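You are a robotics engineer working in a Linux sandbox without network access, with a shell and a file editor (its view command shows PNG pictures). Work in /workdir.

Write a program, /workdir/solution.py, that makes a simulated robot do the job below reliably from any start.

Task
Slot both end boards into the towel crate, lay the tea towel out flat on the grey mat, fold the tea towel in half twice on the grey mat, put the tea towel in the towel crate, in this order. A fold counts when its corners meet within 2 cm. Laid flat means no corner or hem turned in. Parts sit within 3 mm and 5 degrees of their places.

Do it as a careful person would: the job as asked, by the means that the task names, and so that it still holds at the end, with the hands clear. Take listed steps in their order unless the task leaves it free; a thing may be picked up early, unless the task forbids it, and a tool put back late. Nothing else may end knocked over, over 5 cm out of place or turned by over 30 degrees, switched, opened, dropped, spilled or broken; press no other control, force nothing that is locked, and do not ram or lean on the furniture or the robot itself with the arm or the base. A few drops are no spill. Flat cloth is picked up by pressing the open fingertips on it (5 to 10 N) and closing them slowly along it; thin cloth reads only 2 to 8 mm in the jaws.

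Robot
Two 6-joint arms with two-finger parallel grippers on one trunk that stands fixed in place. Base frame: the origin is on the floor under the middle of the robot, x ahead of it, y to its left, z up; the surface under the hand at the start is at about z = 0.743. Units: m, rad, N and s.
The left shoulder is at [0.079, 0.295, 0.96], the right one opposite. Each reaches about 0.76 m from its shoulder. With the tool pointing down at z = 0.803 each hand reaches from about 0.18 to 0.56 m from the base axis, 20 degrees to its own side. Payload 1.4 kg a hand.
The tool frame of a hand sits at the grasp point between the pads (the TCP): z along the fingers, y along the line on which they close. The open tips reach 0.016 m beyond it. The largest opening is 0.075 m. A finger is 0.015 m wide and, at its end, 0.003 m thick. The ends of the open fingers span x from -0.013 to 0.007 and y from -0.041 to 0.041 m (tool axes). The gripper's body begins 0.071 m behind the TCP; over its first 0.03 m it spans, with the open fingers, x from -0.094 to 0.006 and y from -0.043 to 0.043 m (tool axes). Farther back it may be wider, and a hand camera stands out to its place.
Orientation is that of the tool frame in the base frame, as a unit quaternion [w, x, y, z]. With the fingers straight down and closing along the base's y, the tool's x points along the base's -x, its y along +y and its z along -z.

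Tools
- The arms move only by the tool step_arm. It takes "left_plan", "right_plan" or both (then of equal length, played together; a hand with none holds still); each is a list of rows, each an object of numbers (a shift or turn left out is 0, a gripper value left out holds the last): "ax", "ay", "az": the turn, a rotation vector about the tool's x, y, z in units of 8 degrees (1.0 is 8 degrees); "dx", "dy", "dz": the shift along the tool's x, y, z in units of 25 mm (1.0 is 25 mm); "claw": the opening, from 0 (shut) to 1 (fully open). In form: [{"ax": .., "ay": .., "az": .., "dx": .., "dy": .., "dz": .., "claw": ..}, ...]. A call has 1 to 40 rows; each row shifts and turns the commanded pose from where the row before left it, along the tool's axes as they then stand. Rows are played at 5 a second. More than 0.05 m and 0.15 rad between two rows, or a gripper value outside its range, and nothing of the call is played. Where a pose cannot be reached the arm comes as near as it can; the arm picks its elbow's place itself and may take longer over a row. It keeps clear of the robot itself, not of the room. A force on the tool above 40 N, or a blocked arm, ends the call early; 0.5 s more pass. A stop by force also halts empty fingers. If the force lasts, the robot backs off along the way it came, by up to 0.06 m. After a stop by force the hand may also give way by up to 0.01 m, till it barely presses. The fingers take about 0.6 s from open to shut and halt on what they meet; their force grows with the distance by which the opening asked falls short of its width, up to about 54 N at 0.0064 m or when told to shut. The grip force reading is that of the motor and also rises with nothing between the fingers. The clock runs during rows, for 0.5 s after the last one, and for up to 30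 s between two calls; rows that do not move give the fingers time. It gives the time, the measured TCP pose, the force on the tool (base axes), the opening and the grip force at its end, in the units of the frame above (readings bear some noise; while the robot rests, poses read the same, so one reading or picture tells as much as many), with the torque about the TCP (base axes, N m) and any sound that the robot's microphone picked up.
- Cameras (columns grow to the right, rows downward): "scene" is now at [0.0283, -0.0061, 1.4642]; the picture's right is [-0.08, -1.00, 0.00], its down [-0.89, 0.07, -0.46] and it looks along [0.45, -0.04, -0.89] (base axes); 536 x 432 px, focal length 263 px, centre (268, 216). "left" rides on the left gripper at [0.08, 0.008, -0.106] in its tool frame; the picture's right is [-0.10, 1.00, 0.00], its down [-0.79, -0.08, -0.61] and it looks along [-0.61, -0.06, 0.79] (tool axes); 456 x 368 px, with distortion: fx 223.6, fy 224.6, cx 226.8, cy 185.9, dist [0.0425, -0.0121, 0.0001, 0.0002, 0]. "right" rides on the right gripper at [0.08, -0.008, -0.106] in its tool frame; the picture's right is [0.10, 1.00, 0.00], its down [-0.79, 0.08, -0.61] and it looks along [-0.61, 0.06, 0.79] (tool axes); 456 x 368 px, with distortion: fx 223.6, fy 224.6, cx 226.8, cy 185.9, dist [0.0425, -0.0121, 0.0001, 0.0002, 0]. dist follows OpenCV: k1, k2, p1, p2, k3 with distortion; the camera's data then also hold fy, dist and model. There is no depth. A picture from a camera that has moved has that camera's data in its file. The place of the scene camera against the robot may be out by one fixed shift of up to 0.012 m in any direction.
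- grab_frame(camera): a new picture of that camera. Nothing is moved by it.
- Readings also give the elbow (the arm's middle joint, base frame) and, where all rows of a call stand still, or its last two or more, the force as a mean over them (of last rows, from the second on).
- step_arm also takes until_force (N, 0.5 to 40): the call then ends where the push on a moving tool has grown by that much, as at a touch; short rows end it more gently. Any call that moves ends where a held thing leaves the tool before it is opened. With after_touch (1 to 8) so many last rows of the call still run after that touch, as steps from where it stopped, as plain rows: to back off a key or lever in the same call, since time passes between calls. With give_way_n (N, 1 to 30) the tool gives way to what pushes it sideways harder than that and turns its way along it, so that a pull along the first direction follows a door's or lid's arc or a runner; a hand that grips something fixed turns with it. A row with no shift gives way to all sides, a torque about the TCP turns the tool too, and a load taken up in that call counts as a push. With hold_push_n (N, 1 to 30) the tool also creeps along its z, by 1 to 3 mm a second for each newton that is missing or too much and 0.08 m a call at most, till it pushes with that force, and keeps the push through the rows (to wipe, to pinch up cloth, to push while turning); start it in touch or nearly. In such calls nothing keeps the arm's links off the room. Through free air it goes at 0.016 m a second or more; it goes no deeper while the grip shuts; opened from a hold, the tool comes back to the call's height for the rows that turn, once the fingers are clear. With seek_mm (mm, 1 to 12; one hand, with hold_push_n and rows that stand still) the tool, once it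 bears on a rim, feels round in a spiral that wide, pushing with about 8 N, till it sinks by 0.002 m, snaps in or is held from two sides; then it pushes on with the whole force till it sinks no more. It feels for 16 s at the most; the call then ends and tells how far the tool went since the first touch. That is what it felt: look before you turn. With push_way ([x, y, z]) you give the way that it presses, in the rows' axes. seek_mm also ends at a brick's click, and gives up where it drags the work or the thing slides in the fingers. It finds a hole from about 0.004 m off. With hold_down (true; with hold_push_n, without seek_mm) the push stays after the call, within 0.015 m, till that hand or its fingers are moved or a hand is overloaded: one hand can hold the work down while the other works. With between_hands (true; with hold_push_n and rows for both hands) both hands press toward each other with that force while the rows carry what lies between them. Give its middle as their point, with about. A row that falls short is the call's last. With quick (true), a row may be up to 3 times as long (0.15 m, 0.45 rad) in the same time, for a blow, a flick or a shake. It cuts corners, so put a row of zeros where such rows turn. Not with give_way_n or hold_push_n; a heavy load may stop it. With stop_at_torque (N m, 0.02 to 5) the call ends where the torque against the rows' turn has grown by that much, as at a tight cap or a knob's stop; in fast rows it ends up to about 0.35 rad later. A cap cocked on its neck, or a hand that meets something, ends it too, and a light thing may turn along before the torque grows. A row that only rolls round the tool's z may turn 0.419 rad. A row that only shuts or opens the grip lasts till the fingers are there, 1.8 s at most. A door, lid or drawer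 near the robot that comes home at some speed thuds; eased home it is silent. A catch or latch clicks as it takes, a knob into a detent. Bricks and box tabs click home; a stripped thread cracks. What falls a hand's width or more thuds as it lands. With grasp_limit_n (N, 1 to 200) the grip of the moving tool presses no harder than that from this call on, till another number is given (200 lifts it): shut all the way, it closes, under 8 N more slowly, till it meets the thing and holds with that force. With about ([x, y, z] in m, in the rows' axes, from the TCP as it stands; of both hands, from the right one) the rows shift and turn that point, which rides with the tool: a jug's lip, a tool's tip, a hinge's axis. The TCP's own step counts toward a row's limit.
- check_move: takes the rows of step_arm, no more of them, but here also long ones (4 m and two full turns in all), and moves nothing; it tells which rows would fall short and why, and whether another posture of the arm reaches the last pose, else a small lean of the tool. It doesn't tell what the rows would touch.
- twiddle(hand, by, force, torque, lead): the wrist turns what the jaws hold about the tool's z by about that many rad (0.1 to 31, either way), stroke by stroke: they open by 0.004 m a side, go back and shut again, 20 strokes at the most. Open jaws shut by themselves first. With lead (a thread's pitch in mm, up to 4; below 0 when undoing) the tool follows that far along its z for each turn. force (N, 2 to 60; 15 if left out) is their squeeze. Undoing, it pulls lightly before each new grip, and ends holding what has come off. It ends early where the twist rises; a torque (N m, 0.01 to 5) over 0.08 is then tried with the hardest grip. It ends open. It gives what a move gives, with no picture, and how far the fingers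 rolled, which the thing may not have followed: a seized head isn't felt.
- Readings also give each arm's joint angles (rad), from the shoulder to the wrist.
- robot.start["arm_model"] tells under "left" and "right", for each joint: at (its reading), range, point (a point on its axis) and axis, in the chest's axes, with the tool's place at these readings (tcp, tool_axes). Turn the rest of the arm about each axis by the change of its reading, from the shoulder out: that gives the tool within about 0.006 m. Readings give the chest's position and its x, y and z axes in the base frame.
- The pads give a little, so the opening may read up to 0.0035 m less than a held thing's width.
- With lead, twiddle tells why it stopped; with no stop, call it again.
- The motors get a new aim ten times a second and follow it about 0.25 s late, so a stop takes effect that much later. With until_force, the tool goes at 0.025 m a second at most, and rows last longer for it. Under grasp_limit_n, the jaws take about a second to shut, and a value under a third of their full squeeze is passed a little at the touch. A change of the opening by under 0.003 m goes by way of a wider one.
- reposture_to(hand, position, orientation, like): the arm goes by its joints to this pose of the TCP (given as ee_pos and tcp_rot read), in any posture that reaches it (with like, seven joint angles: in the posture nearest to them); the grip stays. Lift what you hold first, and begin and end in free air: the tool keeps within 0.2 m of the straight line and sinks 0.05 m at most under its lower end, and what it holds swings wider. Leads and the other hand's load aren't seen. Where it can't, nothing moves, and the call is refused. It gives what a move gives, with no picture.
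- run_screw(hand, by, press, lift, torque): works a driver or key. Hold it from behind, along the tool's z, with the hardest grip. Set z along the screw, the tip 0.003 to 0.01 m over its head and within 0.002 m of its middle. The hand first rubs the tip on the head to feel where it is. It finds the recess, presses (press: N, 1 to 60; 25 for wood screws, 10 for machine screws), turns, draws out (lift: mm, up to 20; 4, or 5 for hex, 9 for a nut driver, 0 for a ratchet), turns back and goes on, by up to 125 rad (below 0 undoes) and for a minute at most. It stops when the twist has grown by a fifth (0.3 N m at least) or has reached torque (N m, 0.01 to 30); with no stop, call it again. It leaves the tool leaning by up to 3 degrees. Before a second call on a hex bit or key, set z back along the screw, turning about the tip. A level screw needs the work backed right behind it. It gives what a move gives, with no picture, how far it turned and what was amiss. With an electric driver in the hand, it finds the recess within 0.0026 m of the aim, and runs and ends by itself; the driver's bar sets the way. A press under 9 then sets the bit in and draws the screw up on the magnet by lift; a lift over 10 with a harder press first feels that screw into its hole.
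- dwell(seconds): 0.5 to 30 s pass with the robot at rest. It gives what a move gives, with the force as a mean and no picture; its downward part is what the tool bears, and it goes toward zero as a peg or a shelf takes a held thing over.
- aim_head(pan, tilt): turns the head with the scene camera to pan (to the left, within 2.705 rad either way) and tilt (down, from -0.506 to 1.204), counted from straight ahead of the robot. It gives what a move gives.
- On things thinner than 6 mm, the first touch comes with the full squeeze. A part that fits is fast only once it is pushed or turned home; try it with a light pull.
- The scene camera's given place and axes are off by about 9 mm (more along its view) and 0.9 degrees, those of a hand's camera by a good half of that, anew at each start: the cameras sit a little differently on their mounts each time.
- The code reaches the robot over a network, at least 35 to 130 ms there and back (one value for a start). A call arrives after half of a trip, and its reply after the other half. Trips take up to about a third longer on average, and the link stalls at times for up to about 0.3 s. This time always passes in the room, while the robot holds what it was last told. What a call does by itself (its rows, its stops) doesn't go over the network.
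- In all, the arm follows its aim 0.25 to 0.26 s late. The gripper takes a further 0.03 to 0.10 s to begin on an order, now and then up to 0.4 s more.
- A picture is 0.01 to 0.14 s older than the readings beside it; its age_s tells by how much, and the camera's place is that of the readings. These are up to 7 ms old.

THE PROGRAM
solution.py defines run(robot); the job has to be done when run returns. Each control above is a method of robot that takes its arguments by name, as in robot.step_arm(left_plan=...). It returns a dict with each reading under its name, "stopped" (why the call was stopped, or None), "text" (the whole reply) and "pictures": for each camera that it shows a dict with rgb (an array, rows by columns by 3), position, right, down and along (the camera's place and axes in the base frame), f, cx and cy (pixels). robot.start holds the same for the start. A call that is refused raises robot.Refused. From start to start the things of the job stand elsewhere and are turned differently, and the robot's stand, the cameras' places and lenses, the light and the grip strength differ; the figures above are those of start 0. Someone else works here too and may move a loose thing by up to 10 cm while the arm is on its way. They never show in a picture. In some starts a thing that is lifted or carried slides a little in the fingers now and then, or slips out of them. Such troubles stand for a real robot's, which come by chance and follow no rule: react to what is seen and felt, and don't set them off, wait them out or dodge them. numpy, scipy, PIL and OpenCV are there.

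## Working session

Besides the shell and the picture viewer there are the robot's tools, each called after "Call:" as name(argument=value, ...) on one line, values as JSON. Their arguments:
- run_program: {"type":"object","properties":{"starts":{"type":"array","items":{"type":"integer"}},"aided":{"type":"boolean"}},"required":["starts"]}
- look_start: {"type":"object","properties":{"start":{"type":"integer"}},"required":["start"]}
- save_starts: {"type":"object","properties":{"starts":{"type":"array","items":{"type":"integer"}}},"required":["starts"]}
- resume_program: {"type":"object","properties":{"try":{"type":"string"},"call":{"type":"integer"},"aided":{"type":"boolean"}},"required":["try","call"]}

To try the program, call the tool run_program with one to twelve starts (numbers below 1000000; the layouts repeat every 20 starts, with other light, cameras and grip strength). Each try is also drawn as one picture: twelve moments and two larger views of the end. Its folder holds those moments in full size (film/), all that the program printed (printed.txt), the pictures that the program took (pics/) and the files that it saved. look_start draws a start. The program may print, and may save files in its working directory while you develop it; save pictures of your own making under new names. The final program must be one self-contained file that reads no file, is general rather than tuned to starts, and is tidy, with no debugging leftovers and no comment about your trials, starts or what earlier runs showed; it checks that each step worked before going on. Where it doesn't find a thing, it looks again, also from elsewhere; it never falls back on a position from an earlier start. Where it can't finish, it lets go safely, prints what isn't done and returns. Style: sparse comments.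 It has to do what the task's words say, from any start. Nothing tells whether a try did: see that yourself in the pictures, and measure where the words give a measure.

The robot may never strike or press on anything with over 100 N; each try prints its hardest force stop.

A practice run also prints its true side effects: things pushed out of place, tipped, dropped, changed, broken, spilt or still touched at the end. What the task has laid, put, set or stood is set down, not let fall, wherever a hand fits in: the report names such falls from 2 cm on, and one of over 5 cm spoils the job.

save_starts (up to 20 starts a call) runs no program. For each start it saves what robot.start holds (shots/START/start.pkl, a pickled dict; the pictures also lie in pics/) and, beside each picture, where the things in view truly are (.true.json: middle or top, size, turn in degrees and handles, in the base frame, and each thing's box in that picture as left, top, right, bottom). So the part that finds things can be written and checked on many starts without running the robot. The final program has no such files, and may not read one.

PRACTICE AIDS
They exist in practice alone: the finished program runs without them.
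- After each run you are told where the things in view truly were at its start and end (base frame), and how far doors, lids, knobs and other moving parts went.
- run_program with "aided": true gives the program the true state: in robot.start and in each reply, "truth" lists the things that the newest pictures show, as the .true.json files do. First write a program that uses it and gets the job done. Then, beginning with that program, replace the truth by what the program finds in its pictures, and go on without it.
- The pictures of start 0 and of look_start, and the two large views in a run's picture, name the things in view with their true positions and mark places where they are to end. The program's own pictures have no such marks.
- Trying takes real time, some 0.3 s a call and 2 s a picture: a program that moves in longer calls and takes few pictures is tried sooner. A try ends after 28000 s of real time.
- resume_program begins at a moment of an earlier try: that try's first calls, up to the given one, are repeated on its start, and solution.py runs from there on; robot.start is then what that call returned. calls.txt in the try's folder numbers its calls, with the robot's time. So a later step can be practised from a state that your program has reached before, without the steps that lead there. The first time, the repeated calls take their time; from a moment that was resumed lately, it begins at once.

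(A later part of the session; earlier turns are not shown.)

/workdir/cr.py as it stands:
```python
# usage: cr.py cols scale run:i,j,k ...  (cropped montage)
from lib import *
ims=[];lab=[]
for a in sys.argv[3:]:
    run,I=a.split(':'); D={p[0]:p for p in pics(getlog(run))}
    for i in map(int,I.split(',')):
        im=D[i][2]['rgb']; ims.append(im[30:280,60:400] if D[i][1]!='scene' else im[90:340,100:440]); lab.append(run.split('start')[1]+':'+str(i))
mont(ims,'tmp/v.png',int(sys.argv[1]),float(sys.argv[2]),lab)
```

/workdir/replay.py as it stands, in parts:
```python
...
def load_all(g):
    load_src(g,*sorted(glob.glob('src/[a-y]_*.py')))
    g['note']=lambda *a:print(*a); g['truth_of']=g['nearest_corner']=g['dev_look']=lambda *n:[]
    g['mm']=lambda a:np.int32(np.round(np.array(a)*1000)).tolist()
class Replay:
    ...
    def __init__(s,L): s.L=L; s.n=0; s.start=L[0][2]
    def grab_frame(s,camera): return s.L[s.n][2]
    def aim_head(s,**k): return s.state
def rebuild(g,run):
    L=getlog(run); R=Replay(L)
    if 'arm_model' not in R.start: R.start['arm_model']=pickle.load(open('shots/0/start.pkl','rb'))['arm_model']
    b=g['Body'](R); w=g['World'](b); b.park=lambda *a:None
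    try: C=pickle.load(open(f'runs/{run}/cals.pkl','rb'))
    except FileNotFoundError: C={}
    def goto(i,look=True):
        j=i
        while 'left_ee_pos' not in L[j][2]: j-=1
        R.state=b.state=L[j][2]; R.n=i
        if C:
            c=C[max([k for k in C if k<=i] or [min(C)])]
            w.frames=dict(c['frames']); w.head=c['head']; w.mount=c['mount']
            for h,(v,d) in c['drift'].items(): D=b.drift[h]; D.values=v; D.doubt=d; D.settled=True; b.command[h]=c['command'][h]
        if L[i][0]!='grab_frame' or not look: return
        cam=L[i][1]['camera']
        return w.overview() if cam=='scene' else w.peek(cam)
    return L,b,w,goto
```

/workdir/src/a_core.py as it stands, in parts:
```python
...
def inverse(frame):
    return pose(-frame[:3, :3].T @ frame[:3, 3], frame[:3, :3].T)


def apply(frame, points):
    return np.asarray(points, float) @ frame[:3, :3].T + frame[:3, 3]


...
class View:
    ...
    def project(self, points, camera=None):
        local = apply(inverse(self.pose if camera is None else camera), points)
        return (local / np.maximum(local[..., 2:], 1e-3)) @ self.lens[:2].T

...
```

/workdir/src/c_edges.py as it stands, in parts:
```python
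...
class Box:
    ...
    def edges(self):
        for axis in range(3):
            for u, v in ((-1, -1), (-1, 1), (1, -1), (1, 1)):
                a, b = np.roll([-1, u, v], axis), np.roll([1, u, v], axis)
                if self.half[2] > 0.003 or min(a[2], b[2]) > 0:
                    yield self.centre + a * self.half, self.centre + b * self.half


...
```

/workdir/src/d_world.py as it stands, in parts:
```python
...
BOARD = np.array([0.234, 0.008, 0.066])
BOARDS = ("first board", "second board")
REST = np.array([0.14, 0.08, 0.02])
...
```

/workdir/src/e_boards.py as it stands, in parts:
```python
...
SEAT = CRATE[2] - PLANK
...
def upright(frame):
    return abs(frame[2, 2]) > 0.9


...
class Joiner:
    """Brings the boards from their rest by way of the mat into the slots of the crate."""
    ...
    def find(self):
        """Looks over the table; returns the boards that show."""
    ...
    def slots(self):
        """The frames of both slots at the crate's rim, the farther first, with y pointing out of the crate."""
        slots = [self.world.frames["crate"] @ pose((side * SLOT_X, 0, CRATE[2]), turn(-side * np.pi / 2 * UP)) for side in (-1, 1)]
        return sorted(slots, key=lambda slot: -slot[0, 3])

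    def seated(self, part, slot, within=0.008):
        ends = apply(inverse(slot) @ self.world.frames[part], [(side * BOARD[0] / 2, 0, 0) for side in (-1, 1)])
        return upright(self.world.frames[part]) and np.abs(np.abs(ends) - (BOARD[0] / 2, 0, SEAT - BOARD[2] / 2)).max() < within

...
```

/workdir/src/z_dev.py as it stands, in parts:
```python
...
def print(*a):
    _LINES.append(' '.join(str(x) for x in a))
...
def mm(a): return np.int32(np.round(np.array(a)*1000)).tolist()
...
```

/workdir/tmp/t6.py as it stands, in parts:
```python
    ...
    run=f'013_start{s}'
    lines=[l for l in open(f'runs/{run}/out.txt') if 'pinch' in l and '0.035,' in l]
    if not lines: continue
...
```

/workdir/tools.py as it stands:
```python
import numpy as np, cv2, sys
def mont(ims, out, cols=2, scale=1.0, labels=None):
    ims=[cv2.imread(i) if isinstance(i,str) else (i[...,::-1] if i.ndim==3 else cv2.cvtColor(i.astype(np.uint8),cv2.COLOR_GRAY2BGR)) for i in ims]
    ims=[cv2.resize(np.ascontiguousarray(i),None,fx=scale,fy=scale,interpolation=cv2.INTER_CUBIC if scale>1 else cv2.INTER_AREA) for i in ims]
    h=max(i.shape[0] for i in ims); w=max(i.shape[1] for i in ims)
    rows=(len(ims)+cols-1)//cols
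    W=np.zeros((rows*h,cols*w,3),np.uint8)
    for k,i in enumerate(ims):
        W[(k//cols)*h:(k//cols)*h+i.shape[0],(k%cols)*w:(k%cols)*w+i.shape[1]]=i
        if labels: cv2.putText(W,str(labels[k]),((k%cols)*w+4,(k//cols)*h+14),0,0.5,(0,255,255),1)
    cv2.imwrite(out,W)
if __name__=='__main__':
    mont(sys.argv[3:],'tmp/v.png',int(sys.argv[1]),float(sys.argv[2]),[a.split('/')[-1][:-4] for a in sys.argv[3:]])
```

```bash
cd /workdir && cat lib.py | head -60; cat src/c_edges.py; ./py cr.py 4 1.3 040_start14:23,25,33 040_start17:47,49 040_start15:119,121 040_start19:36,38 040_start18:209,211
```

```text
import pickle,glob,sys,time,json,cv2
import numpy as np
np.set_printoptions(precision=4,suppress=True,linewidth=170)
from tools import mont
def load_src(g,*names):
    for n in names: exec(compile(open(n).read(),n,'exec'),g)
def getlog(run): return pickle.load(open(f'/workdir/runs/{run}/log.pkl','rb'))
def pics(L):
    out=[];st=L[0][2]
    for i,(n,kw,o) in enumerate(L):
        if 'left_ee_pos' in o: st=o
        for c,p in (o.get('pictures') or {}).items(): out.append((i,c,p,st))
    return out


# ---------------------------------------------------------------- edge fitting

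COLOURS = {"table": (140, 176, 212), "mat": (88, 95, 101), "wood": (226, 188, 124),
           "board": (225, 228, 228), "room": (150, 145, 135)}
SIDE_SHADE = {"wood": (0.66, 0.56, 0.42), "board": (0.72, 0.72, 0.72), "mat": (0.9, 0.9, 0.9), "table": (0.9, 0.9, 0.9)}


class Box:
    """A block of some material; it belongs to a part, in whose frame it is given."""

    def __init__(self, part, material, centre, size, fine=False):
        self.part, self.material, self.fine = part, material, fine
        self.centre, self.half = np.array(centre, float), np.array(size, float) / 2

    def edges(self):
        for axis in range(3):
            for u, v in ((-1, -1), (-1, 1), (1, -1), (1, 1)):
                a, b = np.roll([-1, u, v], axis), np.roll([1, u, v], axis)
                if self.half[2] > 0.003 or min(a[2], b[2]) > 0:
                    yield self.centre + a * self.half, self.centre + b * self.half


def first_hit(boxes, frames, origin, rays):
    """Depth and expected log colour of what each ray meets first."""
    depth = np.full(len(rays), np.inf)
    colour = np.tile(np.log(COLOURS["room"]), (len(rays), 1))
    for box in boxes:
        frame = frames[box.part]
        start = apply(inverse(frame), origin) - box.centre
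        way = rays @ frame[:3, :3]
        way[np.abs(way) < 1e-9] = 1e-9
        near = (-np.sign(way) * box.half - start) / way
        far = (np.sign(way) * box.half - start) / way
        entry = near.max(1)
        hit = (entry < far.min(1)) & (entry > 0) & (entry < depth)
        depth[hit] = entry[hit]
        sideways = np.abs(frame[2, :3])[near[hit].argmax(1)] < 0.7
        colour[hit] = np.log(COLOURS[box.material]) + sideways[:, None] * np.log(SIDE_SHADE[box.material])
    return depth, colour


def sample(image, pixels, border=cv2.BORDER_REPLICATE, outside=0):
    pixels = np.asarray(pixels, np.float32)
    flat = pixels.reshape(len(pixels), -1, 2)
    values = cv2.remap(image, flat, None, cv2.INTER_LINEAR, borderMode=border, borderValue=outside)
    return values.reshape(pixels.shape[:-1] + image.shape[2:])


class Matches:
    """Points on the edges of modelled parts, each with the line in the picture on which it was seen."""

    def __init__(self, view, boxes, frames, reach, parts=None, camera=None):
        self.view = view
        camera = view.pose if camera is None else camera
        self.part, self.point = np.zeros(0, str), np.zeros((0, 3))
        self.pixel = self.normal = np.zeros((0, 2))
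        self.expected = self.part
        found = [edge for box in boxes if (parts is None or box.part in parts) and (reach < 5 or not box.fine)
                 for a, b in box.edges() for edge in self.spread(box.part, a, b, frames[box.part], camera)]
        if not found:
            return
        part, point, pixel, normal, depth = map(np.concatenate, zip(*found))
        sides = np.concatenate([pixel, pixel + 1.2 * normal, pixel - 1.2 * normal])
        met, colour = first_hit(boxes, frames, camera[:3, 3], view.rays(sides, camera))
        _, ahead, behind = np.split(colour, 3)
        change = ahead - behind
        keep = (met[:len(pixel)] > depth - 0.001) & (np.linalg.norm(change, axis=1) > 0.3)
        keep &= sample(view.hidden, pixel, cv2.BORDER_CONSTANT, 1) == 0
        if not keep.any():
            return
        part, point, pixel, normal, change = (v[keep] for v in (part, point, pixel, normal, change))
        offset, good = self.search(pixel, normal, change, reach)
        self.expected = part
        self.part, self.point, self.normal = part[good], point[good], normal[good]
        self.pixel = (pixel + offset[:, None] * normal)[good]

    def spread(self, part, a, b, frame, camera):
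        share = np.linspace(0, 1, 25)
        local = apply(inverse(camera) @ frame, a + share[:, None] * (b - a))
        front = local[:, 2] > 0.04
        if front.sum() < 2:
            return
        pixels = self.view.project(local[front], np.eye(4))
        run = np.linalg.norm(pixels - pixels[0], axis=1)
        if run[-1] < 5:
            return
        points = a + np.interp(np.linspace(2.5, run[-1] - 2.5, int(run[-1] / 4)), run, share[front])[:, None] * (b - a)
        local = apply(inverse(camera) @ frame, points)
        along = (pixels[-1] - pixels[0]) / run[-1]
        pixels = self.view.project(local, np.eye(4))
        inside = ((pixels > 4) & (pixels < np.array(self.view.rgb.shape[1::-1]) - 5)).all(1)
        count = int(inside.sum())
        if count:
            yield np.full(count, part), points[inside], pixels[inside], np.tile([-along[1], along[0]], (count, 1)), local[inside, 2]

    def search(self, pixel, normal, change, reach):
        steps = np.arange(-reach - 1.5, reach + 1.6, 0.5)
        line = pixel[:, None] + steps[None, :, None] * normal[:, None]
        along = (normal[:, ::-1] * [1, -1])[:, None]
        profile = sum(sample(self.view.smooth, line + k * along) for k in (-1.3, 0, 1.3)) / 3
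        covered = ndimage.maximum_filter1d(sample(self.view.hidden, line, cv2.BORDER_CONSTANT, 1), 7, axis=1)[:, 3:-3]
        logs = np.log(profile + 4)
        jump = stress_hue(logs[:, 6:] - logs[:, :-6])
        wanted = stress_hue(change)
        size = np.linalg.norm(wanted, axis=1)[:, None]
        agreeing = np.einsum("nsc,nc->ns", jump, wanted) / size
        astray = np.sqrt(np.maximum((jump ** 2).sum(2) - agreeing ** 2, 0))
        score = np.minimum((agreeing - 0.6 * astray) / size, 0.8)
        slope = np.linalg.norm(profile[:, 2:] - profile[:, :-2], axis=2)
        left, middle, right = slope[:, 1:-3], slope[:, 2:-2], slope[:, 3:-1]
        score[(middle < left) | (middle <= right) | (covered > 0)] = 0
        best = (score * (1 - 0.4 * np.abs(steps[3:-3]) / reach)).argmax(1)
        pick = np.arange(len(best)), best
        fraction = 0.5 * (right[pick] - left[pick]) / np.maximum(2 * middle[pick] - left[pick] - right[pick], 1e-6)
        return steps[3:-3][best] + 0.5 * np.clip(fraction, -1, 1), score[pick] > 0.15

    def misfit(self, frames, camera):
        world = np.zeros_like(self.point)
        for part in np.unique(self.part):
            mine = self.part == part
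            world[mine] = apply(frames[part], self.point[mine])
        return ((self.view.project(world, camera) - self.pixel) * self.normal).sum(1)


def stress_hue(logs):
    return logs - 0.55 * logs.mean(-1, keepdims=True)


def robust_fit(misfit, values, scale, rounds=4):
    """Gauss-Newton with Cauchy weights for values that are a priori standard normal; also gives their covariance."""
    errors, identity = misfit(values), np.eye(len(values))
    slopes = np.array([(misfit(values + 0.01 * step) - errors) / 0.01 for step in identity]).T
    for _ in range(rounds):
        weighted = slopes.T * (0.25 / (scale ** 2 + errors ** 2))
        doubt = np.linalg.inv(weighted @ slopes + identity)
        values = values - doubt @ (weighted @ errors + values)
        errors = misfit(values)
    return values, doubt


def align(view, boxes, arrange, count, parts, reaches):
    """Fits count values; arrange turns them into the frames of the parts and the pose of the camera."""
    values = np.zeros(count)
    for reach in reaches:
        frames, camera = arrange(values)
        matches = Matches(view, boxes, frames, reach, parts, camera)
        values, doubt = robust_fit(lambda v: matches.misfit(*arrange(v)), values, reach / 5)
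    return values, doubt, matches


class Fit:
    """Fitted frames and camera, with how well the picture bears them out."""

    def __init__(self, frames, camera, change, doubt, matches):
        self.frames, self.camera, self.change, self.doubt = frames, camera, change, doubt
        self.expected = matches.expected
        self.fitting = matches.part[np.abs(matches.misfit(frames, camera)) < 1.2]

    def count(self, part=None):
        return len(self.fitting) if part is None else int((self.fitting == part).sum())

    def share(self, part=None):
        return self.count(part) / max(len(self.expected) if part is None else (self.expected == part).sum(), 1)Traceback (most recent call last):
  File "/workdir/cr.py", line 7, in <module>
    im=D[i][2]['rgb']; ims.append(im[30:280,60:400] if D[i][1]!='scene' else im[90:340,100:440]); lab.append(run.split('start')[1]+':'+str(i))
       ~^^^
KeyError: 119
```

View /workdir/tmp/v.png

```text
The path /workdir/tmp/v.png does not exist. Please provide a valid path.
```

```bash
cd /workdir && cat > fp.py <<'EOF'
# usage: fp.py cols scale run:i,j,k ... (full pictures with the model drawn in; nearest earlier picture)
from replay import *
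load_all(globals()); note=lambda *a:None
ims=[];lab=[]
for a in sys.argv[3:]:
    run,I=a.split(':'); L,b,w,goto=rebuild(globals(),run); C=pickle.load(open(f'runs/{run}/cals.pkl','rb'))
    for i in map(int,I.split(',')):
        while L[i][0]!='grab_frame': i-=1
        v=goto(i); v.pose=C[i]['pose'] if i in C else v.pose; im=v.rgb.copy(); fr=C[min([k for k in C if k>i] or [max(C)])]['frames']
        for box in w.boxes:
            if box.part in fr and not box.fine:
                for p,q in box.edges():
                    P=apply(fr[box.part],np.linspace(p,q,14)); P=P[apply(inverse(v.pose),P)[:,2]>.03]
                    for x in v.project(P):
                        if abs(x).max()<999: cv2.circle(im,tuple(np.int32(x.round())),0,(255,0,255) if 'board' in box.part else (0,255,0),-1)
        ims.append(cv2.resize(im,(456,368)) if im.shape[1]!=456 else im); lab.append(run.split('start')[1]+':'+str(i))
mont(ims,'tmp/v.png',int(sys.argv[1]),float(sys.argv[2]),lab)
EOF
./py fp.py 4 1.05 040_start14:23,25,33 040_start17:47,49 040_start15:119,121 040_start19:36,38 040_start18:209,211
```

```text
(no output)
```

View /workdir/tmp/v.png

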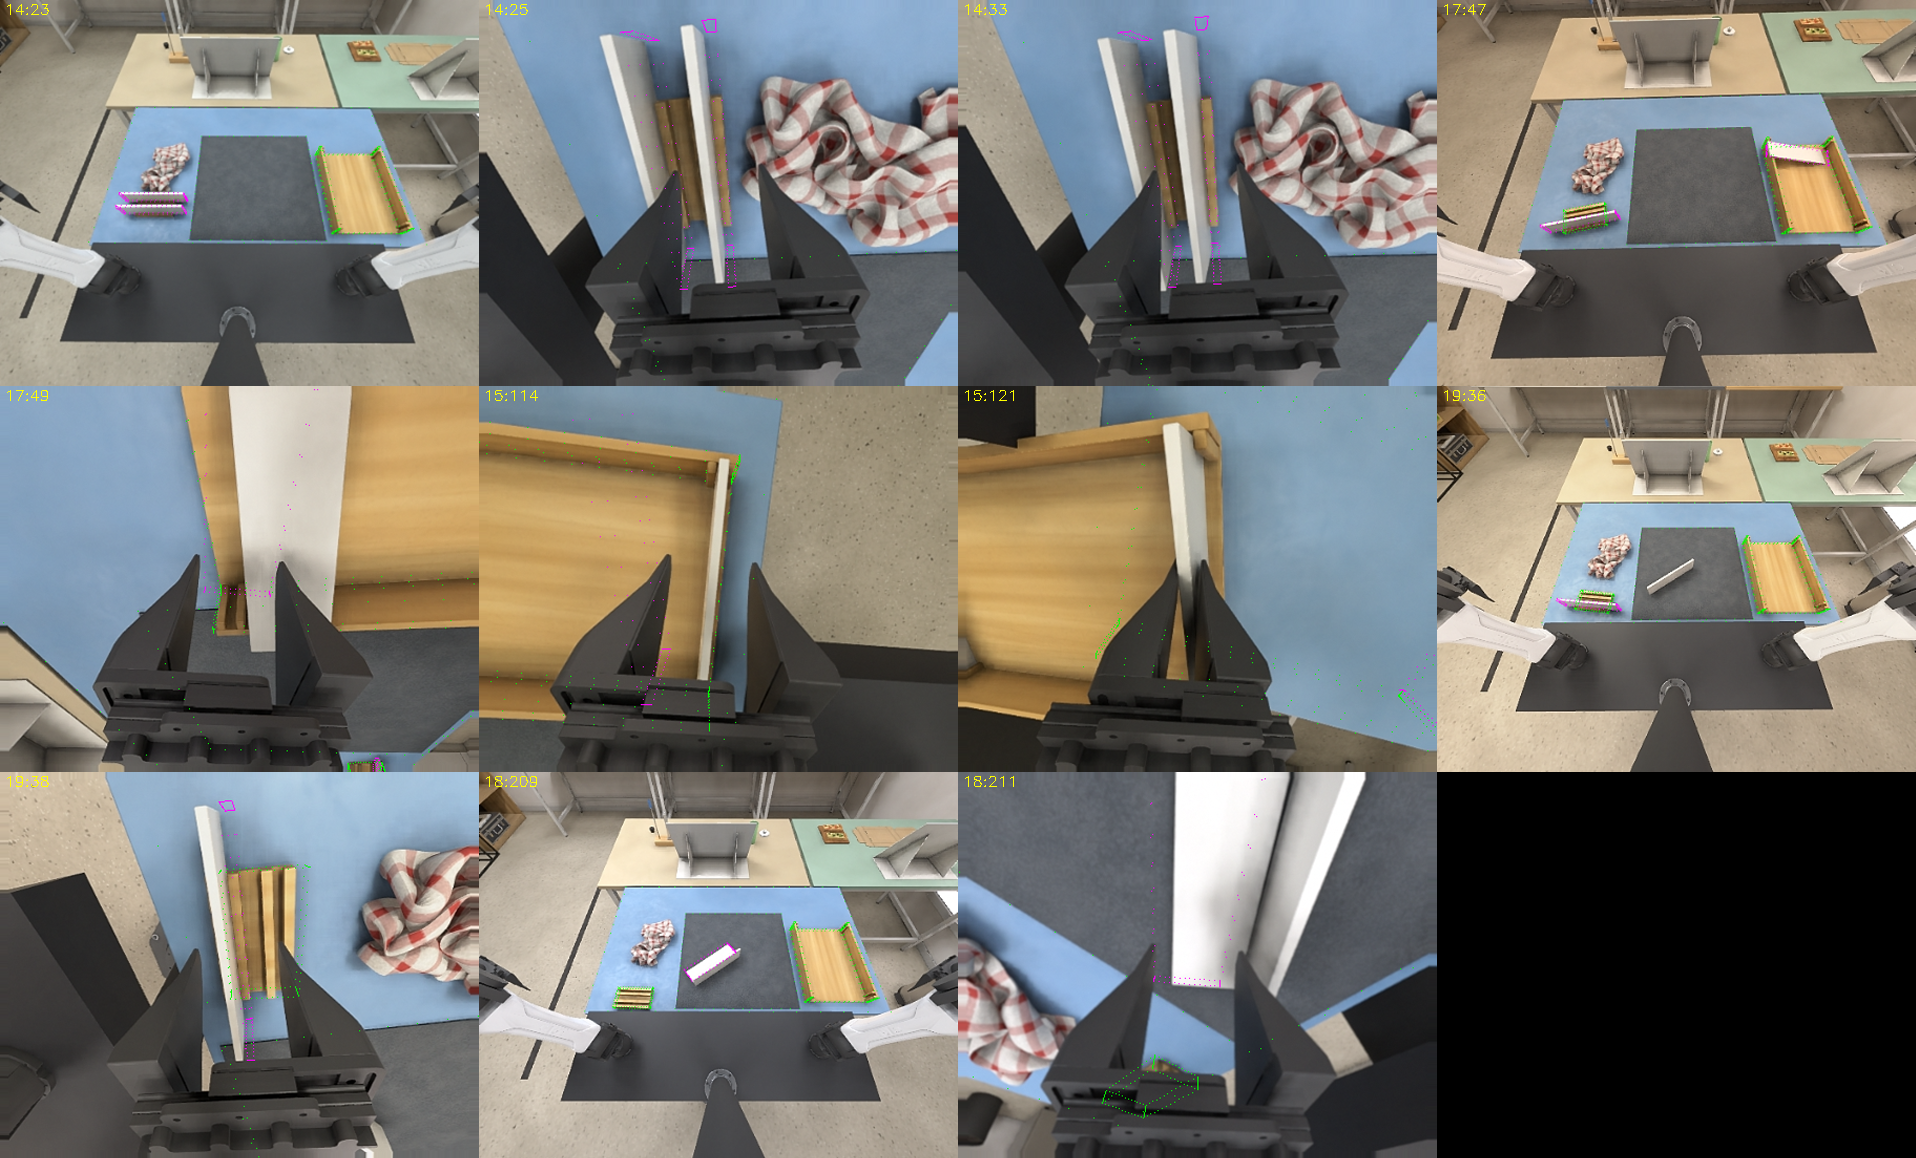

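```bash
cd /workdir && cat tmp/t33.py; for s in 8 9 10 11 12 13 15 16 18 19; do echo "== $s $(grep -c '  grip' runs/040_start$s/out.txt) $(grep drift runs/040_start$s/out.txt | cut -d' ' -f3- | tr '\n' ' ')"; grep '  grip\|sight.*crate' runs/040_start$s/out.txt | sed 's/\[(\[.*//; s/  */ /g; s/first board/b/;s/second board/b/' | paste - - | awk '{print substr($0,1,170)}' | head -4; done
```

```text
import re,sys,glob
for r in sys.argv[1:]:
    seq=[]
    def flush():
        if seq: print(r.split('start')[1],' '.join(seq))
        seq.clear()
    for l in open(f'runs/{r}/out.txt'):
        if 'sight' in l and 'crate' in l:
            flush(); m=re.findall(r'\(\[(\d+), (-\d+), (8\d+)\]',l); seq.append(l.split()[0][1:]+(' F' if m and int(m[0][0])>400 else ' N')+(m[0][0] if m else ''))
        if '  ease' in l:
            m=re.search(r' (\d) \[(.*?)\] \[(.*?)\] \[(.*?)\] ',l); seq.append(f"{m[3].replace(' ','')}/{m[4].replace(' ','')}")
    flush()
== 8 2 drift left [0.82] drift right [0.46, 0.81] 
[48 80s] sight {'b': (78, 0.83), 'crate': (142, 0.97)} 	[48 80s] grip [7, 9, 20] [-0.3263, 0.6713, -0.4368] [-1, 2, 0]
[88 155s] sight {'b': (88, 0.91), 'crate': (144, 0.94)} 	[88 155s] grip [-12, 4, 17] [-0.1548, -0.0831, 0.1411] [-1, -1, 0]
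== 9 6 drift left [0.8] drift right [0.78] 
[45 76s] sight {'b': (86, 0.92), 'crate': (146, 0.94)} 	[45 76s] grip [12, 2, 38] [-0.0129, 0.2171, -0.0615] [-2, 3, 0]
[95 157s] sight {'b': (92, 0.99), 'crate': (151, 0.97)} 	[95 157s] grip [6, -2, 41] [-0.0094, -0.1299, 0.1968] [1, -1, 0]
[124 191s] sight {'b': (75, 0.82), 'crate': (149, 0.96)} 	[124 191s] grip [39, -1, -1] [0.1197, -0.0864, 0.2104] [0, -1, 0]
[143 209s] sight {'b': (70, 0.78), 'crate': (152, 0.95)} 	[143 209s] grip [44, -2, 3] [0.0859, -0.147, 0.4509] [0, 0, 0]
== 10 2 drift left [0.85] drift right [0.8] 
[45 78s] sight {'b': (87, 0.84), 'crate': (147, 0.94)} 	[45 78s] grip [14, 1, 28] [0.0196, -0.1973, -0.0683] [-1, 1, 0]
[85 156s] sight {'b': (94, 0.89), 'crate': (151, 0.94)} 	[85 156s] grip [-2, 0, 28] [0.124, -0.2139, 0.181] [1, -1, 0]
== 11 3 drift left [0.84] drift right [0.86] 
[54 97s] sight {'b': (81, 0.76), 'crate': (140, 0.93)} 	[54 97s] grip [-27, 6, 15] [0.1704, 0.0784, -0.5665] [-2, 4, 0]
[99 171s] sight {'b': (97, 0.9), 'crate': (154, 0.97)} 	[99 171s] grip [-35, 7, 20] [0.0564, -0.0883, -0.0632] [-5, 5, 0]
[155 293s] sight {'b': (97, 0.93), 'crate': (147, 0.96)} 	[155 293s] grip [-7, 2, 9] [-0.1188, 0.0691, 0.355] [0, 0, 0]
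== 12 4 drift left [0.82] drift right [0.76] 
[45 78s] sight {'b': (66, 0.68), 'crate': (151, 0.95)} 	[45 78s] grip [-2, 5, 5] [-0.1808, 0.2726, 0.0542] [-2, 1, 0]
[85 153s] sight {'b': (63, 0.66), 'crate': (144, 0.94)} 	[85 153s] grip [-9, 2, 24] [-0.1802, -0.0845, 0.1635] [0, -1, 0]
[99 168s] sight {'b': (81, 0.85), 'crate': (156, 0.95)} 	[99 168s] grip [-1, 1, 26] [-0.0069, -0.0691, 0.3699] [0, -1, 0]
[110 180s] sight {'b': (88, 0.93), 'crate': (150, 0.94)} 	[110 180s] grip [-3, 1, 29] [0.0773, -0.0887, 0.2566] [1, -2, 0]
== 13 2 drift left [0.81] drift right [0.8] 
[55 99s] sight {'b': (81, 0.84), 'crate': (154, 0.94)} 	[55 99s] grip [-23, 5, 21] [0.1286, 0.0656, -0.0161] [0, 3, 0]
[97 176s] sight {'b': (67, 0.71), 'crate': (148, 0.94)} 	[97 176s] grip [-9, -5, 19] [0.1307, -0.1015, 0.6439] [1, -1, 0]
== 15 9 drift left [0.81] drift right [0.8] 
[45 76s] sight {'b': (78, 0.87), 'crate': (148, 0.96)} 	[45 76s] grip [6, 4, 35] [0.0769, -0.0656, -0.0988] [1, 4, 0]
[94 157s] sight {'b': (90, 0.98), 'crate': (153, 0.97)} 	[94 157s] grip [-1, 1, 23] [0.1674, -0.1593, 0.0423] [1, -1, 0]
[121 202s] sight {'b': (8, 0.05), 'crate': (0, 0.0)} 	[137 232s] sight {'b': (95, 0.99), 'crate': (131, 0.76)} 
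[137 232s] grip [-13, 2, -2] [0.2059, -0.0364, -0.0259] [1, 0, 0]	[166 267s] sight {'b': (92, 0.99), 'crate': (131, 0.76)} 
== 16 8 drift left [0.82] drift right [0.79] 
[45 77s] sight {'b': (98, 0.92), 'crate': (143, 0.97)} 	[45 77s] grip [-5, 1, 37] [0.2759, -0.1429, -0.0359] [0, 4, 0]
[92 158s] sight {'b': (108, 0.99), 'crate': (152, 0.94)} 	[92 158s] grip [-5, -2, 30] [0.159, -0.181, 0.2974] [-1, 0, 0]
[120 195s] sight {'b': (109, 0.98), 'crate': (158, 0.95)} 	[120 195s] grip [-23, 0, 8] [0.2249, -0.1182, -0.024] [-3, 2, 0]
[150 239s] sight {'b': (107, 0.96), 'crate': (160, 0.96)} 	[150 239s] grip [-24, -1, 8] [0.1036, -0.0625, 0.0545] [-3, 5, 0]
== 18 5 drift left [0.82] drift right [0.77] 
[45 78s] sight {'b': (52, 0.58), 'crate': (142, 0.97)} 	[45 78s] grip [24, 3, 13] [-0.0394, 0.4844, -0.2512] [0, 5, 0]
[69 101s] sight {'b': (44, 0.51), 'crate': (153, 0.94)} 	[69 101s] grip [41, -6, 15] [-0.2413, 0.485, 0.1276] [-1, 1, 0]
[94 124s] sight {'b': (40, 0.47), 'crate': (153, 0.95)} 	[94 124s] grip [50, -9, 16] [-0.3427, 0.4911, 0.1766] [-1, 1, 0]
[130 180s] sight {'b': (67, 0.75), 'crate': (143, 0.95)} 	[130 180s] grip [21, 0, 12] [-0.0222, 0.0256, -0.2332] [0, 1, 0]
== 19 3 drift left [0.74] drift right [0.77] 
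[89 178s] sight {'b': (96, 0.99), 'crate': (149, 0.96)} 	[89 178s] grip [-1, 1, 44] [-0.0662, 0.3911, -0.0601] [0, 3, 0]
[109 201s] sight {'b': (97, 1.0), 'crate': (121, 0.72)} 	[109 201s] grip [2, 3, 43] [0.0413, 0.4365, -0.1351] [-4, 4, 0]
[156 299s] sight {'b': (97, 0.98), 'crate': (151, 0.96)} 	[156 299s] grip [-2, 0, 30] [0.1287, 0.1026, 0.1228] [2, -1, 0]
```

```bash
cd /workdir && ./py tmp/t33.py 040_start{8,9,10,11,12,13,15,16,18,19} | cut -c1-200
```

```text
8 48 F545 -3,3,4/-13,-36 -4,2,4/-7,-33 -1,1,4/7,-20 -1,1,4/7,-20 0,0,4/7,-20 2,0,4/5,4 3,0,-2/5,8 2,1,-2/31,33 3,1,-1/50,56
8 88 N273 -2,1,4/-13,-34 -5,2,5/-6,-33 -4,2,4/11,-18 -4,2,4/11,-18 -2,1,3/11,-22 0,1,5/10,3 1,2,-2/9,5 3,0,0/30,29 3,0,0/53,55
9 45 F543 -3,2,3/-11,-35 -4,3,4/-4,-31 1,6,9/0,-24 -6,1,3/6,-15 -2,-1,4/6,-19 -2,-1,6/3,2 1,-1,-4/3,6 -1,0,-4/24,28 2,0,-2/49,57
9 95 N272 -2,1,4/-12,-34 -3,3,6/-6,-32 -5,2,4/9,-19 -5,2,4/9,-19 -2,1,4/9,-22 -2,1,4/8,3 0,2,-1/8,5 2,1,-1/29,30 0,0,1/53,55
9 124 N270 -2,3,3/-12,-34 -4,3,6/-6,-32 -4,1,3/17,-13 -4,1,3/17,-13 -1,0,3/21,-13 -1,1,4/16,5 0,12,1/12,5 -2,2,0/15,7
9 143 N272 -3,4,5/-12,-34 -3,3,6/-6,-32 -5,2,5/17,-12 -5,2,5/17,-12 -1,2,4/19,-13 -1,4,4/14,5 0,13,0/13,5 -2,2,0/14,6
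9 162 N272 -2,5,6/-12,-34 -3,5,6/-5,-32 -4,4,6/16,-12 -4,4,6/16,-12 -2,4,5/20,-13 -2,4,5/15,5 -1,13,2/12,5 -3,3,1/14,6
9 196 N271 -3,2,5/-11,-33 -4,2,5/-4,-31 -4,1,5/7,-21 -4,1,5/7,-21 -2,1,4/8,-23 -2,1,2/9,3 0,2,-1/9,6 0,1,-1/31,27 0,1,0/52,52
10 45 F542 -5,2,3/-11,-35 -3,4,6/-7,-34 -1,0,4/8,-19 -1,0,4/8,-19 -1,1,4/8,-19 3,0,6/4,2 3,0,-2/4,6 2,1,-1/33,32 3,0,-1/49,55
10 85 N275 0,1,5/-13,-35 -5,2,5/-7,-34 -5,2,3/9,-21 -5,2,3/9,-21 -3,1,4/9,-24 -1,1,4/8,2 -1,2,-2/8,3 2,1,0/31,30 1,1,1/51,53
11 54 F542 -5,2,3/-9,-35 -4,3,5/-3,-32 0,5,8/2,-22 -4,1,4/7,-15 -1,0,4/7,-17 -2,0,5/4,2 -1,0,-1/4,6 -1,-1,-3/26,29 0,1,-1/50,56
11 99 F537 -3,5,7/-10,-34 -3,4,6/-4,-33 -2,1,4/10,-17 -2,1,4/10,-17 -1,1,3/10,-18 0,1,3/9,4 1,1,1/10,7 2,0,1/38,36 2,0,0/54,55
11 155 N273 -2,2,5/-14,-37 -4,3,5/-7,-35 -4,3,5/15,-15 -4,3,5/15,-15 -2,2,2/15,-18 2,2,3/11,4 3,3,0/9,7 4,2,-1/27,27 3,1,1/52,53
12 45 F539 -4,3,4/-12,-34 -3,2,6/-7,-34 -2,2,5/12,-17 -2,2,5/12,-17 -1,1,3/12,-17 1,2,4/11,5 2,2,-2/10,7 2,2,-1/35,31 3,1,0/54,57
12 85 N270 -3,1,4/-11,-34 -4,2,4/-5,-32 -4,2,5/13,-17 -4,2,5/13,-17 -2,2,3/13,-20 0,2,4/12,6 1,3,2/11,7 0,1,2/16,11
12 99 N272 -2,4,4/-12,-35 -3,3,5/-5,-32 -5,2,5/10,-19 -5,2,5/10,-19 -2,2,6/11,-21 -2,1,7/11,8 -2,1,7/11,8 -3,0,5/17,11
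12 110 N274 0,6,5/-11,-34 -5,5,7/-5,-33 -5,4,7/6,-24 -4,1,7/6,-23 -3,1,6/6,-29 4,0,5/10,7 4,0,5/10,7 3,-1,2/32,29 3,-1,1/55,56
13 55 F543 -2,4,6/-12,-36 -5,2,3/-3,-31 -3,2,3/10,-20 -3,2,3/10,-20 -1,1,5/11,-21 2,1,6/6,3 4,2,-2/6,5 3,1,-3/34,30 5,1,-2/51,56
13 97 N275 -2,1,5/-11,-34 -4,2,5/-5,-31 -4,2,5/10,-18 -4,2,5/10,-18 -2,2,3/11,-20 -2,2,5/10,3 1,3,-1/9,5 2,2,1/30,30 2,1,1/52,55
15 45 F544 -1,1,4/-12,-35 -3,2,5/-5,-33 1,4,8/-1,-23 -4,0,4/5,-16 -1,-1,4/5,-17 -1,0,6/3,2 1,0,-1/1,4 0,0,-4/21,26 3,1,-3/48,55
15 94 N276 -1,2,6/-11,-34 -4,3,5/-4,-31 -4,3,5/10,-19 -4,3,5/10,-19 -2,2,3/11,-21 0,2,4/10,3 1,3,-1/9,5 2,1,-1/33,31 1,1,0/54,55
15 121 N306
15 137 N304 -2,1,4/-11,-34 -4,2,5/-5,-31 -3,2,5/9,-19 -3,2,5/9,-19 -1,2,4/10,-22 0,2,3/9,3 1,2,-1/10,6 1,1,-1/32,30 0,0,-1/53,52
15 166 N305 -3,3,5/-11,-35 -4,4,5/-5,-33 -2,1,5/10,-19 -2,1,5/10,-19 -1,1,4/10,-24 0,1,3/10,4 0,2,-1/10,6 0,0,-3/34,30 1,0,-1/53,52
15 195 N305 -2,2,5/-12,-35 -3,4,5/-4,-32 -3,1,4/10,-20 -3,1,4/10,-20 -2,1,4/11,-24 -1,2,3/9,1 0,2,-1/9,2 1,0,-2/27,23 1,0,-1/53,52
15 224 N304 -4,1,4/-11,-36 -3,3,4/-4,-32 -6,3,4/5,-27 -8,1,7/8,-32 -2,0,4/13,-27 0,0,1/13,0 0,0,-1/13,1 -1,-2,0/36,21 0,-1,0/55,49
15 256 N305 -1,2,3/-11,-34 -5,3,4/-5,-33 -5,2,5/9,-22 -5,2,5/9,-22 -4,2,4/10,-25 -3,2,3/10,0 -2,2,-1/9,0 -4,1,0/11,2
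15 275 N297 -2,4,7/-11,-34 -5,4,4/-5,-33 -7,4,6/6,-26 -7,2,5/7,-27 -10,2,5/11,-32 -8,3,7/10,-8 -8,3,-3/10,-7 -6,0,0/9,-1
15 295 N297 -2,3,6/-11,-33 -3,5,7/-4,-32 -3,3,7/13,-17 -3,3,7/13,-17 -1,2,6/13,-22 0,3,4/13,6 0,3,-1/13,7 0,1,-1/32,29 0,1,-1/55,53
16 45 F547 -2,1,3/-12,-37 -3,1,4/-4,-32 1,-1,3/5,-21 -3,1,6/5,-15 0,-1,4/5,-15 1,-1,7/1,4 2,-1,-2/1,8 0,-1,-4/25,31 3,-1,-3/47,58
16 92 N276 -3,0,4/-10,-32 -4,2,6/-4,-30 -3,2,5/10,-18 -3,2,5/10,-18 -2,2,3/10,-22 0,2,3/10,3 1,3,-2/9,5 3,2,0/31,32 3,1,1/53,56
16 120 F539 -3,6,7/-11,-36 -4,1,3/-2,-30 -2,1,4/9,-19 -2,1,4/9,-19 0,1,4/10,-19 1,1,4/9,3 2,1,-2/9,9 -1,1,-2/38,36 0,2,-1/53,55
16 150 F538 -2,3,5/-11,-35 -3,3,6/-5,-34 1,9,11/1,-24 -4,4,4/0,-19 0,0,3/1,-20 2,-2,3/0,6 1,-1,2/1,7 1,-2,-1/4,16
16 168 F539 -2,5,7/-11,-36 -3,2,5/-4,-32 2,10,12/1,-24 -4,3,4/1,-19 -1,0,7/1,-21 -2,1,9/1,6 1,-1,7/1,7 0,-1,-1/3,16
16 186 F539 -3,7,8/-12,-36 -4,5,7/-6,-35 3,11,14/1,-25 -4,3,5/1,-19 -2,0,8/1,-22 -1,0,9/1,6 0,0,7/1,7 0,-1,0/4,16
16 219 F539 -3,2,3/-12,-37 -4,2,4/-5,-34 -2,1,5/2,-25 -3,0,6/5,-19 -1,0,3/4,-20 -1,-1,4/2,0 1,-1,-2/2,6 -2,-1,-3/29,30 0,0,-1/47,54
16 254 F536 -3,4,6/-13,-37 -4,3,5/-5,-34 -3,1,3/5,-23 -4,0,4/8,-20 -3,0,5/8,-20 -1,0,4/7,3 -1,0,-3/8,7 -2,-1,-2/34,33 0,-1,-2/53,57
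18 45 F548 0,0,3/-12,-36 -2,3,5/-5,-32 3,8,11/2,-21 -2,0,7/1,-19 -1,-4,1/2,-19 4,-3,5/-5,0 6,0,-2/-6,4 6,1,-2/-4,14
18 69 F540 -4,6,7/-12,-36 -2,4,6/-9,-36 1,5,9/-4,-24 -6,-1,3/1,-19 -3,-2,5/1,-20 -3,-2,8/0,3 -2,-1,-2/-2,3 -3,1,-3/6,7
18 94 F539 -3,6,9/-13,-36 -3,6,9/-8,-35 -4,8,9/-6,-26 -4,6,8/-7,-28 -2,6,5/-6,-31 -3,6,5/-7,-4 -3,6,-3/-7,0 -3,8,6/-5,5
18 130 F545 -3,3,4/-12,-36 -3,2,4/-5,-33 1,5,9/-1,-25 -4,0,4/5,-16 -2,-1,4/5,-17 -2,0,6/2,3 2,-1,-3/2,5 -1,1,-2/22,26 3,2,0/48,55
18 180 F543 -2,3,6/-11,-35 -4,4,6/-5,-33 1,4,7/4,-21 -5,0,2/8,-15 -2,-2,5/10,-17 -3,0,7/6,2 0,-1,-1/5,1 0,0,-2/22,24
19 89 F541 -3,3,5/-13,-36 -3,3,5/-7,-35 -3,3,6/7,-20 -3,3,6/7,-20 -2,3,3/7,-21 -2,4,3/7,4 -1,9,-3/5,4 -4,-10,-15/26,23 -1,10,5/7,7
19 109 F527 -2,9,11/-12,-36 -3,2,5/1,-28 -3,6,7/11,-18 -3,6,7/11,-18 -2,6,4/11,-19 -1,6,3/11,9 -1,6,3/11,9 -2,-2,-5/21,15 -1,7,4/55,57
19 156 N274 -1,2,4/-14,-36 -4,2,4/-7,-34 -3,3,4/8,-20 -3,3,4/8,-20 -2,1,3/9,-23 -1,1,2/8,2 0,2,-1/8,3 0,1,1/29,27 0,1,1/52,52
```

```bash
cd /workdir && cat > tmp/t42.py <<'EOF'
from replay import *
import re
load_all(globals()); note=lambda *a:None
for run in sys.argv[1:]:
    L,b,w,goto=rebuild(globals(),run); J=Joiner(w)
    for l in open(f'runs/{run}/out.txt'):
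        if '] boards' in l and ', 781]' in l.split('] [(')[-1]:
            i=int(l.split()[0][1:]); goto(i,False); parts=J.find(); out=[]
            for s in J.slots():
                for p in parts:
                    e=apply(inverse(s)@w.frames[p],[(k*BOARD[0]/2,0,0) for k in(-1,1)])
                    if abs(e[:,1]).max()<.06: out.append((mm(e.mean(0)-(0,0,BOARD[2]/2-SEAT)),mm(e[0,1]-e[1,1]),int(upright(w.frames[p])),'ok' if J.seated(p,s) else 'NO'))
            m=w.frames['mat'][:3,3]; tc=re.findall(r'\[(\d+), (-4\d+), 781\]',l.split('] [(')[-1])
            print(run[4:],i,'crate',mm(w.frames['crate'][:2,3]-m[:2]+(.445,-.07)),len(tc),out)
EOF
./py tmp/t42.py 040_start{8,9,10,11,12,13,15,16,18,19} | cut -c1-170
```

```text
start8 66 crate [400, -465] 1 [([0, 0, 0], -2, 1, 'ok'), ([793, 2, -5], 38, 1, 'NO')]
start8 79 crate [400, -465] 1 [([-3, 0, 0], 2, 1, 'ok')]
start8 107 crate [399, -465] 2 [([-7, 1, 0], 2, 1, 'ok'), ([1, 1, 0], -2, 1, 'ok')]
start9 73 crate [405, -465] 1 [([-8, 2, 0], 1, 1, 'ok'), ([784, -14, -5], 32, 1, 'NO')]
start9 86 crate [406, -465] 1 [([-7, 1, 0], 1, 1, 'ok')]
start9 115 crate [405, -465] 2 [([0, 2, 0], -1, 1, 'ok'), ([10, 0, 0], 0, 1, 'NO')]
start9 187 crate [406, -465] 1 [([0, 1, 0], -1, 1, 'ok')]
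start9 216 crate [405, -465] 2 [([0, 2, 0], -1, 1, 'ok'), ([7, 0, 0], -1, 1, 'ok')]
start10 63 crate [403, -465] 1 [([-3, 0, 0], 2, 1, 'ok'), ([789, -34, -5], 32, 1, 'NO')]
start10 76 crate [403, -465] 1 [([-6, 0, 0], 2, 1, 'ok')]
start10 106 crate [401, -465] 2 [([0, 1, 0], -2, 1, 'ok'), ([7, 0, 0], -1, 1, 'ok')]
start11 77 crate [401, -465] 1 [([-8, 0, 0], 1, 1, 'ok'), ([812, -3, -5], 46, 1, 'NO')]
start11 90 crate [401, -465] 1 [([-10, 0, 0], 0, 1, 'NO')]
start11 114 crate [401, -465] 1 [([0, 0, 0], -2, 1, 'ok')]
start11 123 crate [402, -465] 1 [([0, 0, 0], -2, 1, 'ok')]
start11 146 crate [401, -465] 1 [([0, 0, 0], -2, 1, 'ok')]
start11 175 crate [399, -465] 2 [([-7, 3, 0], 1, 1, 'ok'), ([7, -2, 0], -1, 1, 'ok')]
start12 63 crate [402, -465] 1 [([-6, 5, 0], 1, 1, 'ok')]
start12 76 crate [402, -466] 1 [([-6, 4, 0], 1, 1, 'ok')]
start12 130 crate [403, -465] 2 [([-6, 4, 0], 1, 1, 'ok'), ([7, 0, 0], -2, 1, 'ok')]
start13 75 crate [409, -466] 1 [([0, 1, 0], 0, 1, 'ok')]
start13 88 crate [409, -466] 1 [([0, 1, 0], -1, 1, 'ok')]
start13 118 crate [409, -466] 2 [([0, 1, 0], -1, 1, 'ok'), ([0, 1, 0], -1, 1, 'ok')]
start15 72 crate [402, -465] 1 [([-6, 1, 0], 1, 1, 'ok'), ([835, -32, -5], 23, 1, 'NO')]
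start15 85 crate [402, -465] 1 [([-6, 1, 0], 1, 1, 'ok')]
start15 112 crate [401, -465] 2 [([-6, 3, 0], 2, 1, 'ok'), ([9, 1, 0], -1, 1, 'NO')]
start16 70 crate [409, -466] 1 [([0, 2, 0], 0, 1, 'ok')]
start16 83 crate [409, -466] 1 [([0, 2, 0], 0, 1, 'ok')]
start16 111 crate [407, -466] 2 [([-8, 4, 0], -1, 1, 'NO'), ([0, 0, 0], -2, 1, 'ok')]
start16 141 crate [407, -466] 2 [([-9, 4, 0], -1, 1, 'NO'), ([0, 0, 0], -2, 1, 'ok')]
start16 210 crate [405, -442] 1 [([2, 0, 0], -2, 1, 'ok')]
start16 245 crate [404, -442] 2 [([-10, 3, 0], 1, 1, 'NO'), ([8, 0, 0], -2, 1, 'ok')]
start16 274 crate [404, -442] 2 [([0, 3, 0], -2, 1, 'ok'), ([1, -1, 0], -2, 1, 'ok')]
start18 158 crate [405, -466] 1 [([0, 1, 0], 1, 1, 'ok'), ([809, 31, -5], 14, 1, 'NO')]
start18 171 crate [405, -466] 1 [([-12, 1, 0], 1, 1, 'NO')]
start19 123 crate [404, -466] 1 [([-13, 4, 0], -1, 1, 'NO')]
start19 124 crate [405, -466] 1 [([0, 4, 0], 0, 1, 'ok')]
start19 147 crate [404, -465] 1 [([-7, 4, 0], 1, 1, 'ok')]
start19 174 crate [403, -465] 2 [([-7, 6, 0], 0, 1, 'ok'), ([7, -2, 0], -2, 1, 'ok')]
```

```bash
cd /workdir && grep -h '  fits\|] boards\|stood\|failed' runs/040_start19/out.txt | head -24 | cut -c1-200; grep -h '  fits' runs/040_start*/out.txt | grep -o '(0\.[0-9]*, \[3[0-9][0-9], -\?[0-9]\{1,2\}, 776' | cut -c2-5 | sort | tr '\n' ' '; grep -h '  sight' runs/040_start*/out.txt | grep -v "'crate'" | grep -o ', [01]\.[0-9]*)}' | tr -d ',)} ' | sort | tr '\n' ' '
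```

```text
[23 28s]   fits [(0.81, [270, 347, 776]), (0.88, [321, 344, 776])]
[23 28s]   fits [(0.81, [270, 347, 776])]
[23 28s] boards [[321, 344, 776], [270, 347, 776]] [0, 1] [([251, 337, 778], -95.0, 0), ([301, 332, 778], -95.0, 0)]
[32 49s] stood [2, 1, -5] [-2.2, 1.7, 1.5] [([252, 337, 778], -95.0, 0), ([379, 14, 779], -55.0, 2)]
[36 56s]   fits [(0.83, [271, 347, 776]), (0.16, [548, -413, 781])]
[36 56s]   fits [(0.16, [548, -413, 781])]
[36 56s] boards [[271, 347, 776]] [0, 1] [([252, 337, 778], -95.0, 0), ([378, 14, 776], -55.0, 0)]
[38 63s] failed the first board is not where it was expected
[40 69s]   fits [(0.83, [271, 347, 776]), (0.18, [504, 304, 748])]
[40 69s]   fits [(0.18, [504, 304, 748])]
[40 69s] boards [[271, 347, 776]] [0, 1] [([252, 337, 778], -95.0, 0), ([378, 14, 776], -55.0, 0)]
[49 88s] stood [2, 0, 53] [3.6, -3.1, 24.1] [([380, 16, 842], -55.0, 0), ([378, 15, 776], -55.0, 1)]
[53 96s]   fits [(0.16, [548, -414, 781]), (0.64, [449, 15, 776]), (0.3, [449, 25, 746])]
[53 96s]   fits [(0.16, [548, -414, 781])]
[53 96s] boards [[449, 15, 776]] [0, 1] [([380, 16, 842], -55.0, 0), ([378, 15, 776], -55.0, 0)]
[55 102s] failed the first board is not where it was expected
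[57 107s]   fits [(1.0, [366, 1, 748]), (1.0, [429, 46, 748])]
[57 107s]   fits [(1.0, [429, 46, 748])]
[57 107s] boards [[366, 1, 748], [429, 46, 748]] [0, 1] [([409, 36, 747], -54.0, 90), ([347, -7, 747], -55.0, 90)]
[76 149s] stood [-1, 0, 7] [-0.7, 1.0, 5.5] [([367, 13, 784], 126.0, 179), ([347, -7, 747], -55.0, 90)]
[80 159s]   fits [(0.71, [390, 22, 776]), (0.71, [367, 1, 748])]
[80 159s]   fits [(1.0, [390, 22, 776])]
[80 159s] boards [[367, 1, 748], [390, 22, 776]] [0, 1] [([367, 12, 784], 126.0, 180), ([347, -7, 747], -55.0, 90)]
[123 222s]   fits [(0.49, [593, -457, 781]), (0.54, [593, -443, 781]), (1.0, [366, 1, 749]), (0.38, [626, -485, 746]), (0.15, [531, 330, 747])]
0.71 0.0 0.03 0.03 0.04 0.04 0.04 0.04 0.05 0.05 0.1 0.1 0.1 0.1 0.1 0.11 0.2 0.21 0.23 0.23 0.24 0.24 0.24 0.24 0.32 0.33 0.33 0.34 0.35 0.35 0.37 0.38 0.47 0.52 0.64 0.65 0.66 0.69 0.71 0.73 0.75 0.77 0.81 0.81 0.81 0.81 0.82 0.83 0.83 0.84 0.84 0.84 0.85 0.85 0.85 0.86 0.87 0.87 0.89 0.89 0.9 0.91 0.94 0.94 0.96 0.96 0.97 0.98 0.99 0.99 0.99 0.99 0.99 0.99 0.99 1.0 1.0 1.0 1.0 1.0 1.0 1.0 1.0 1.0 1.0 1.0 1.0 1.0 
```

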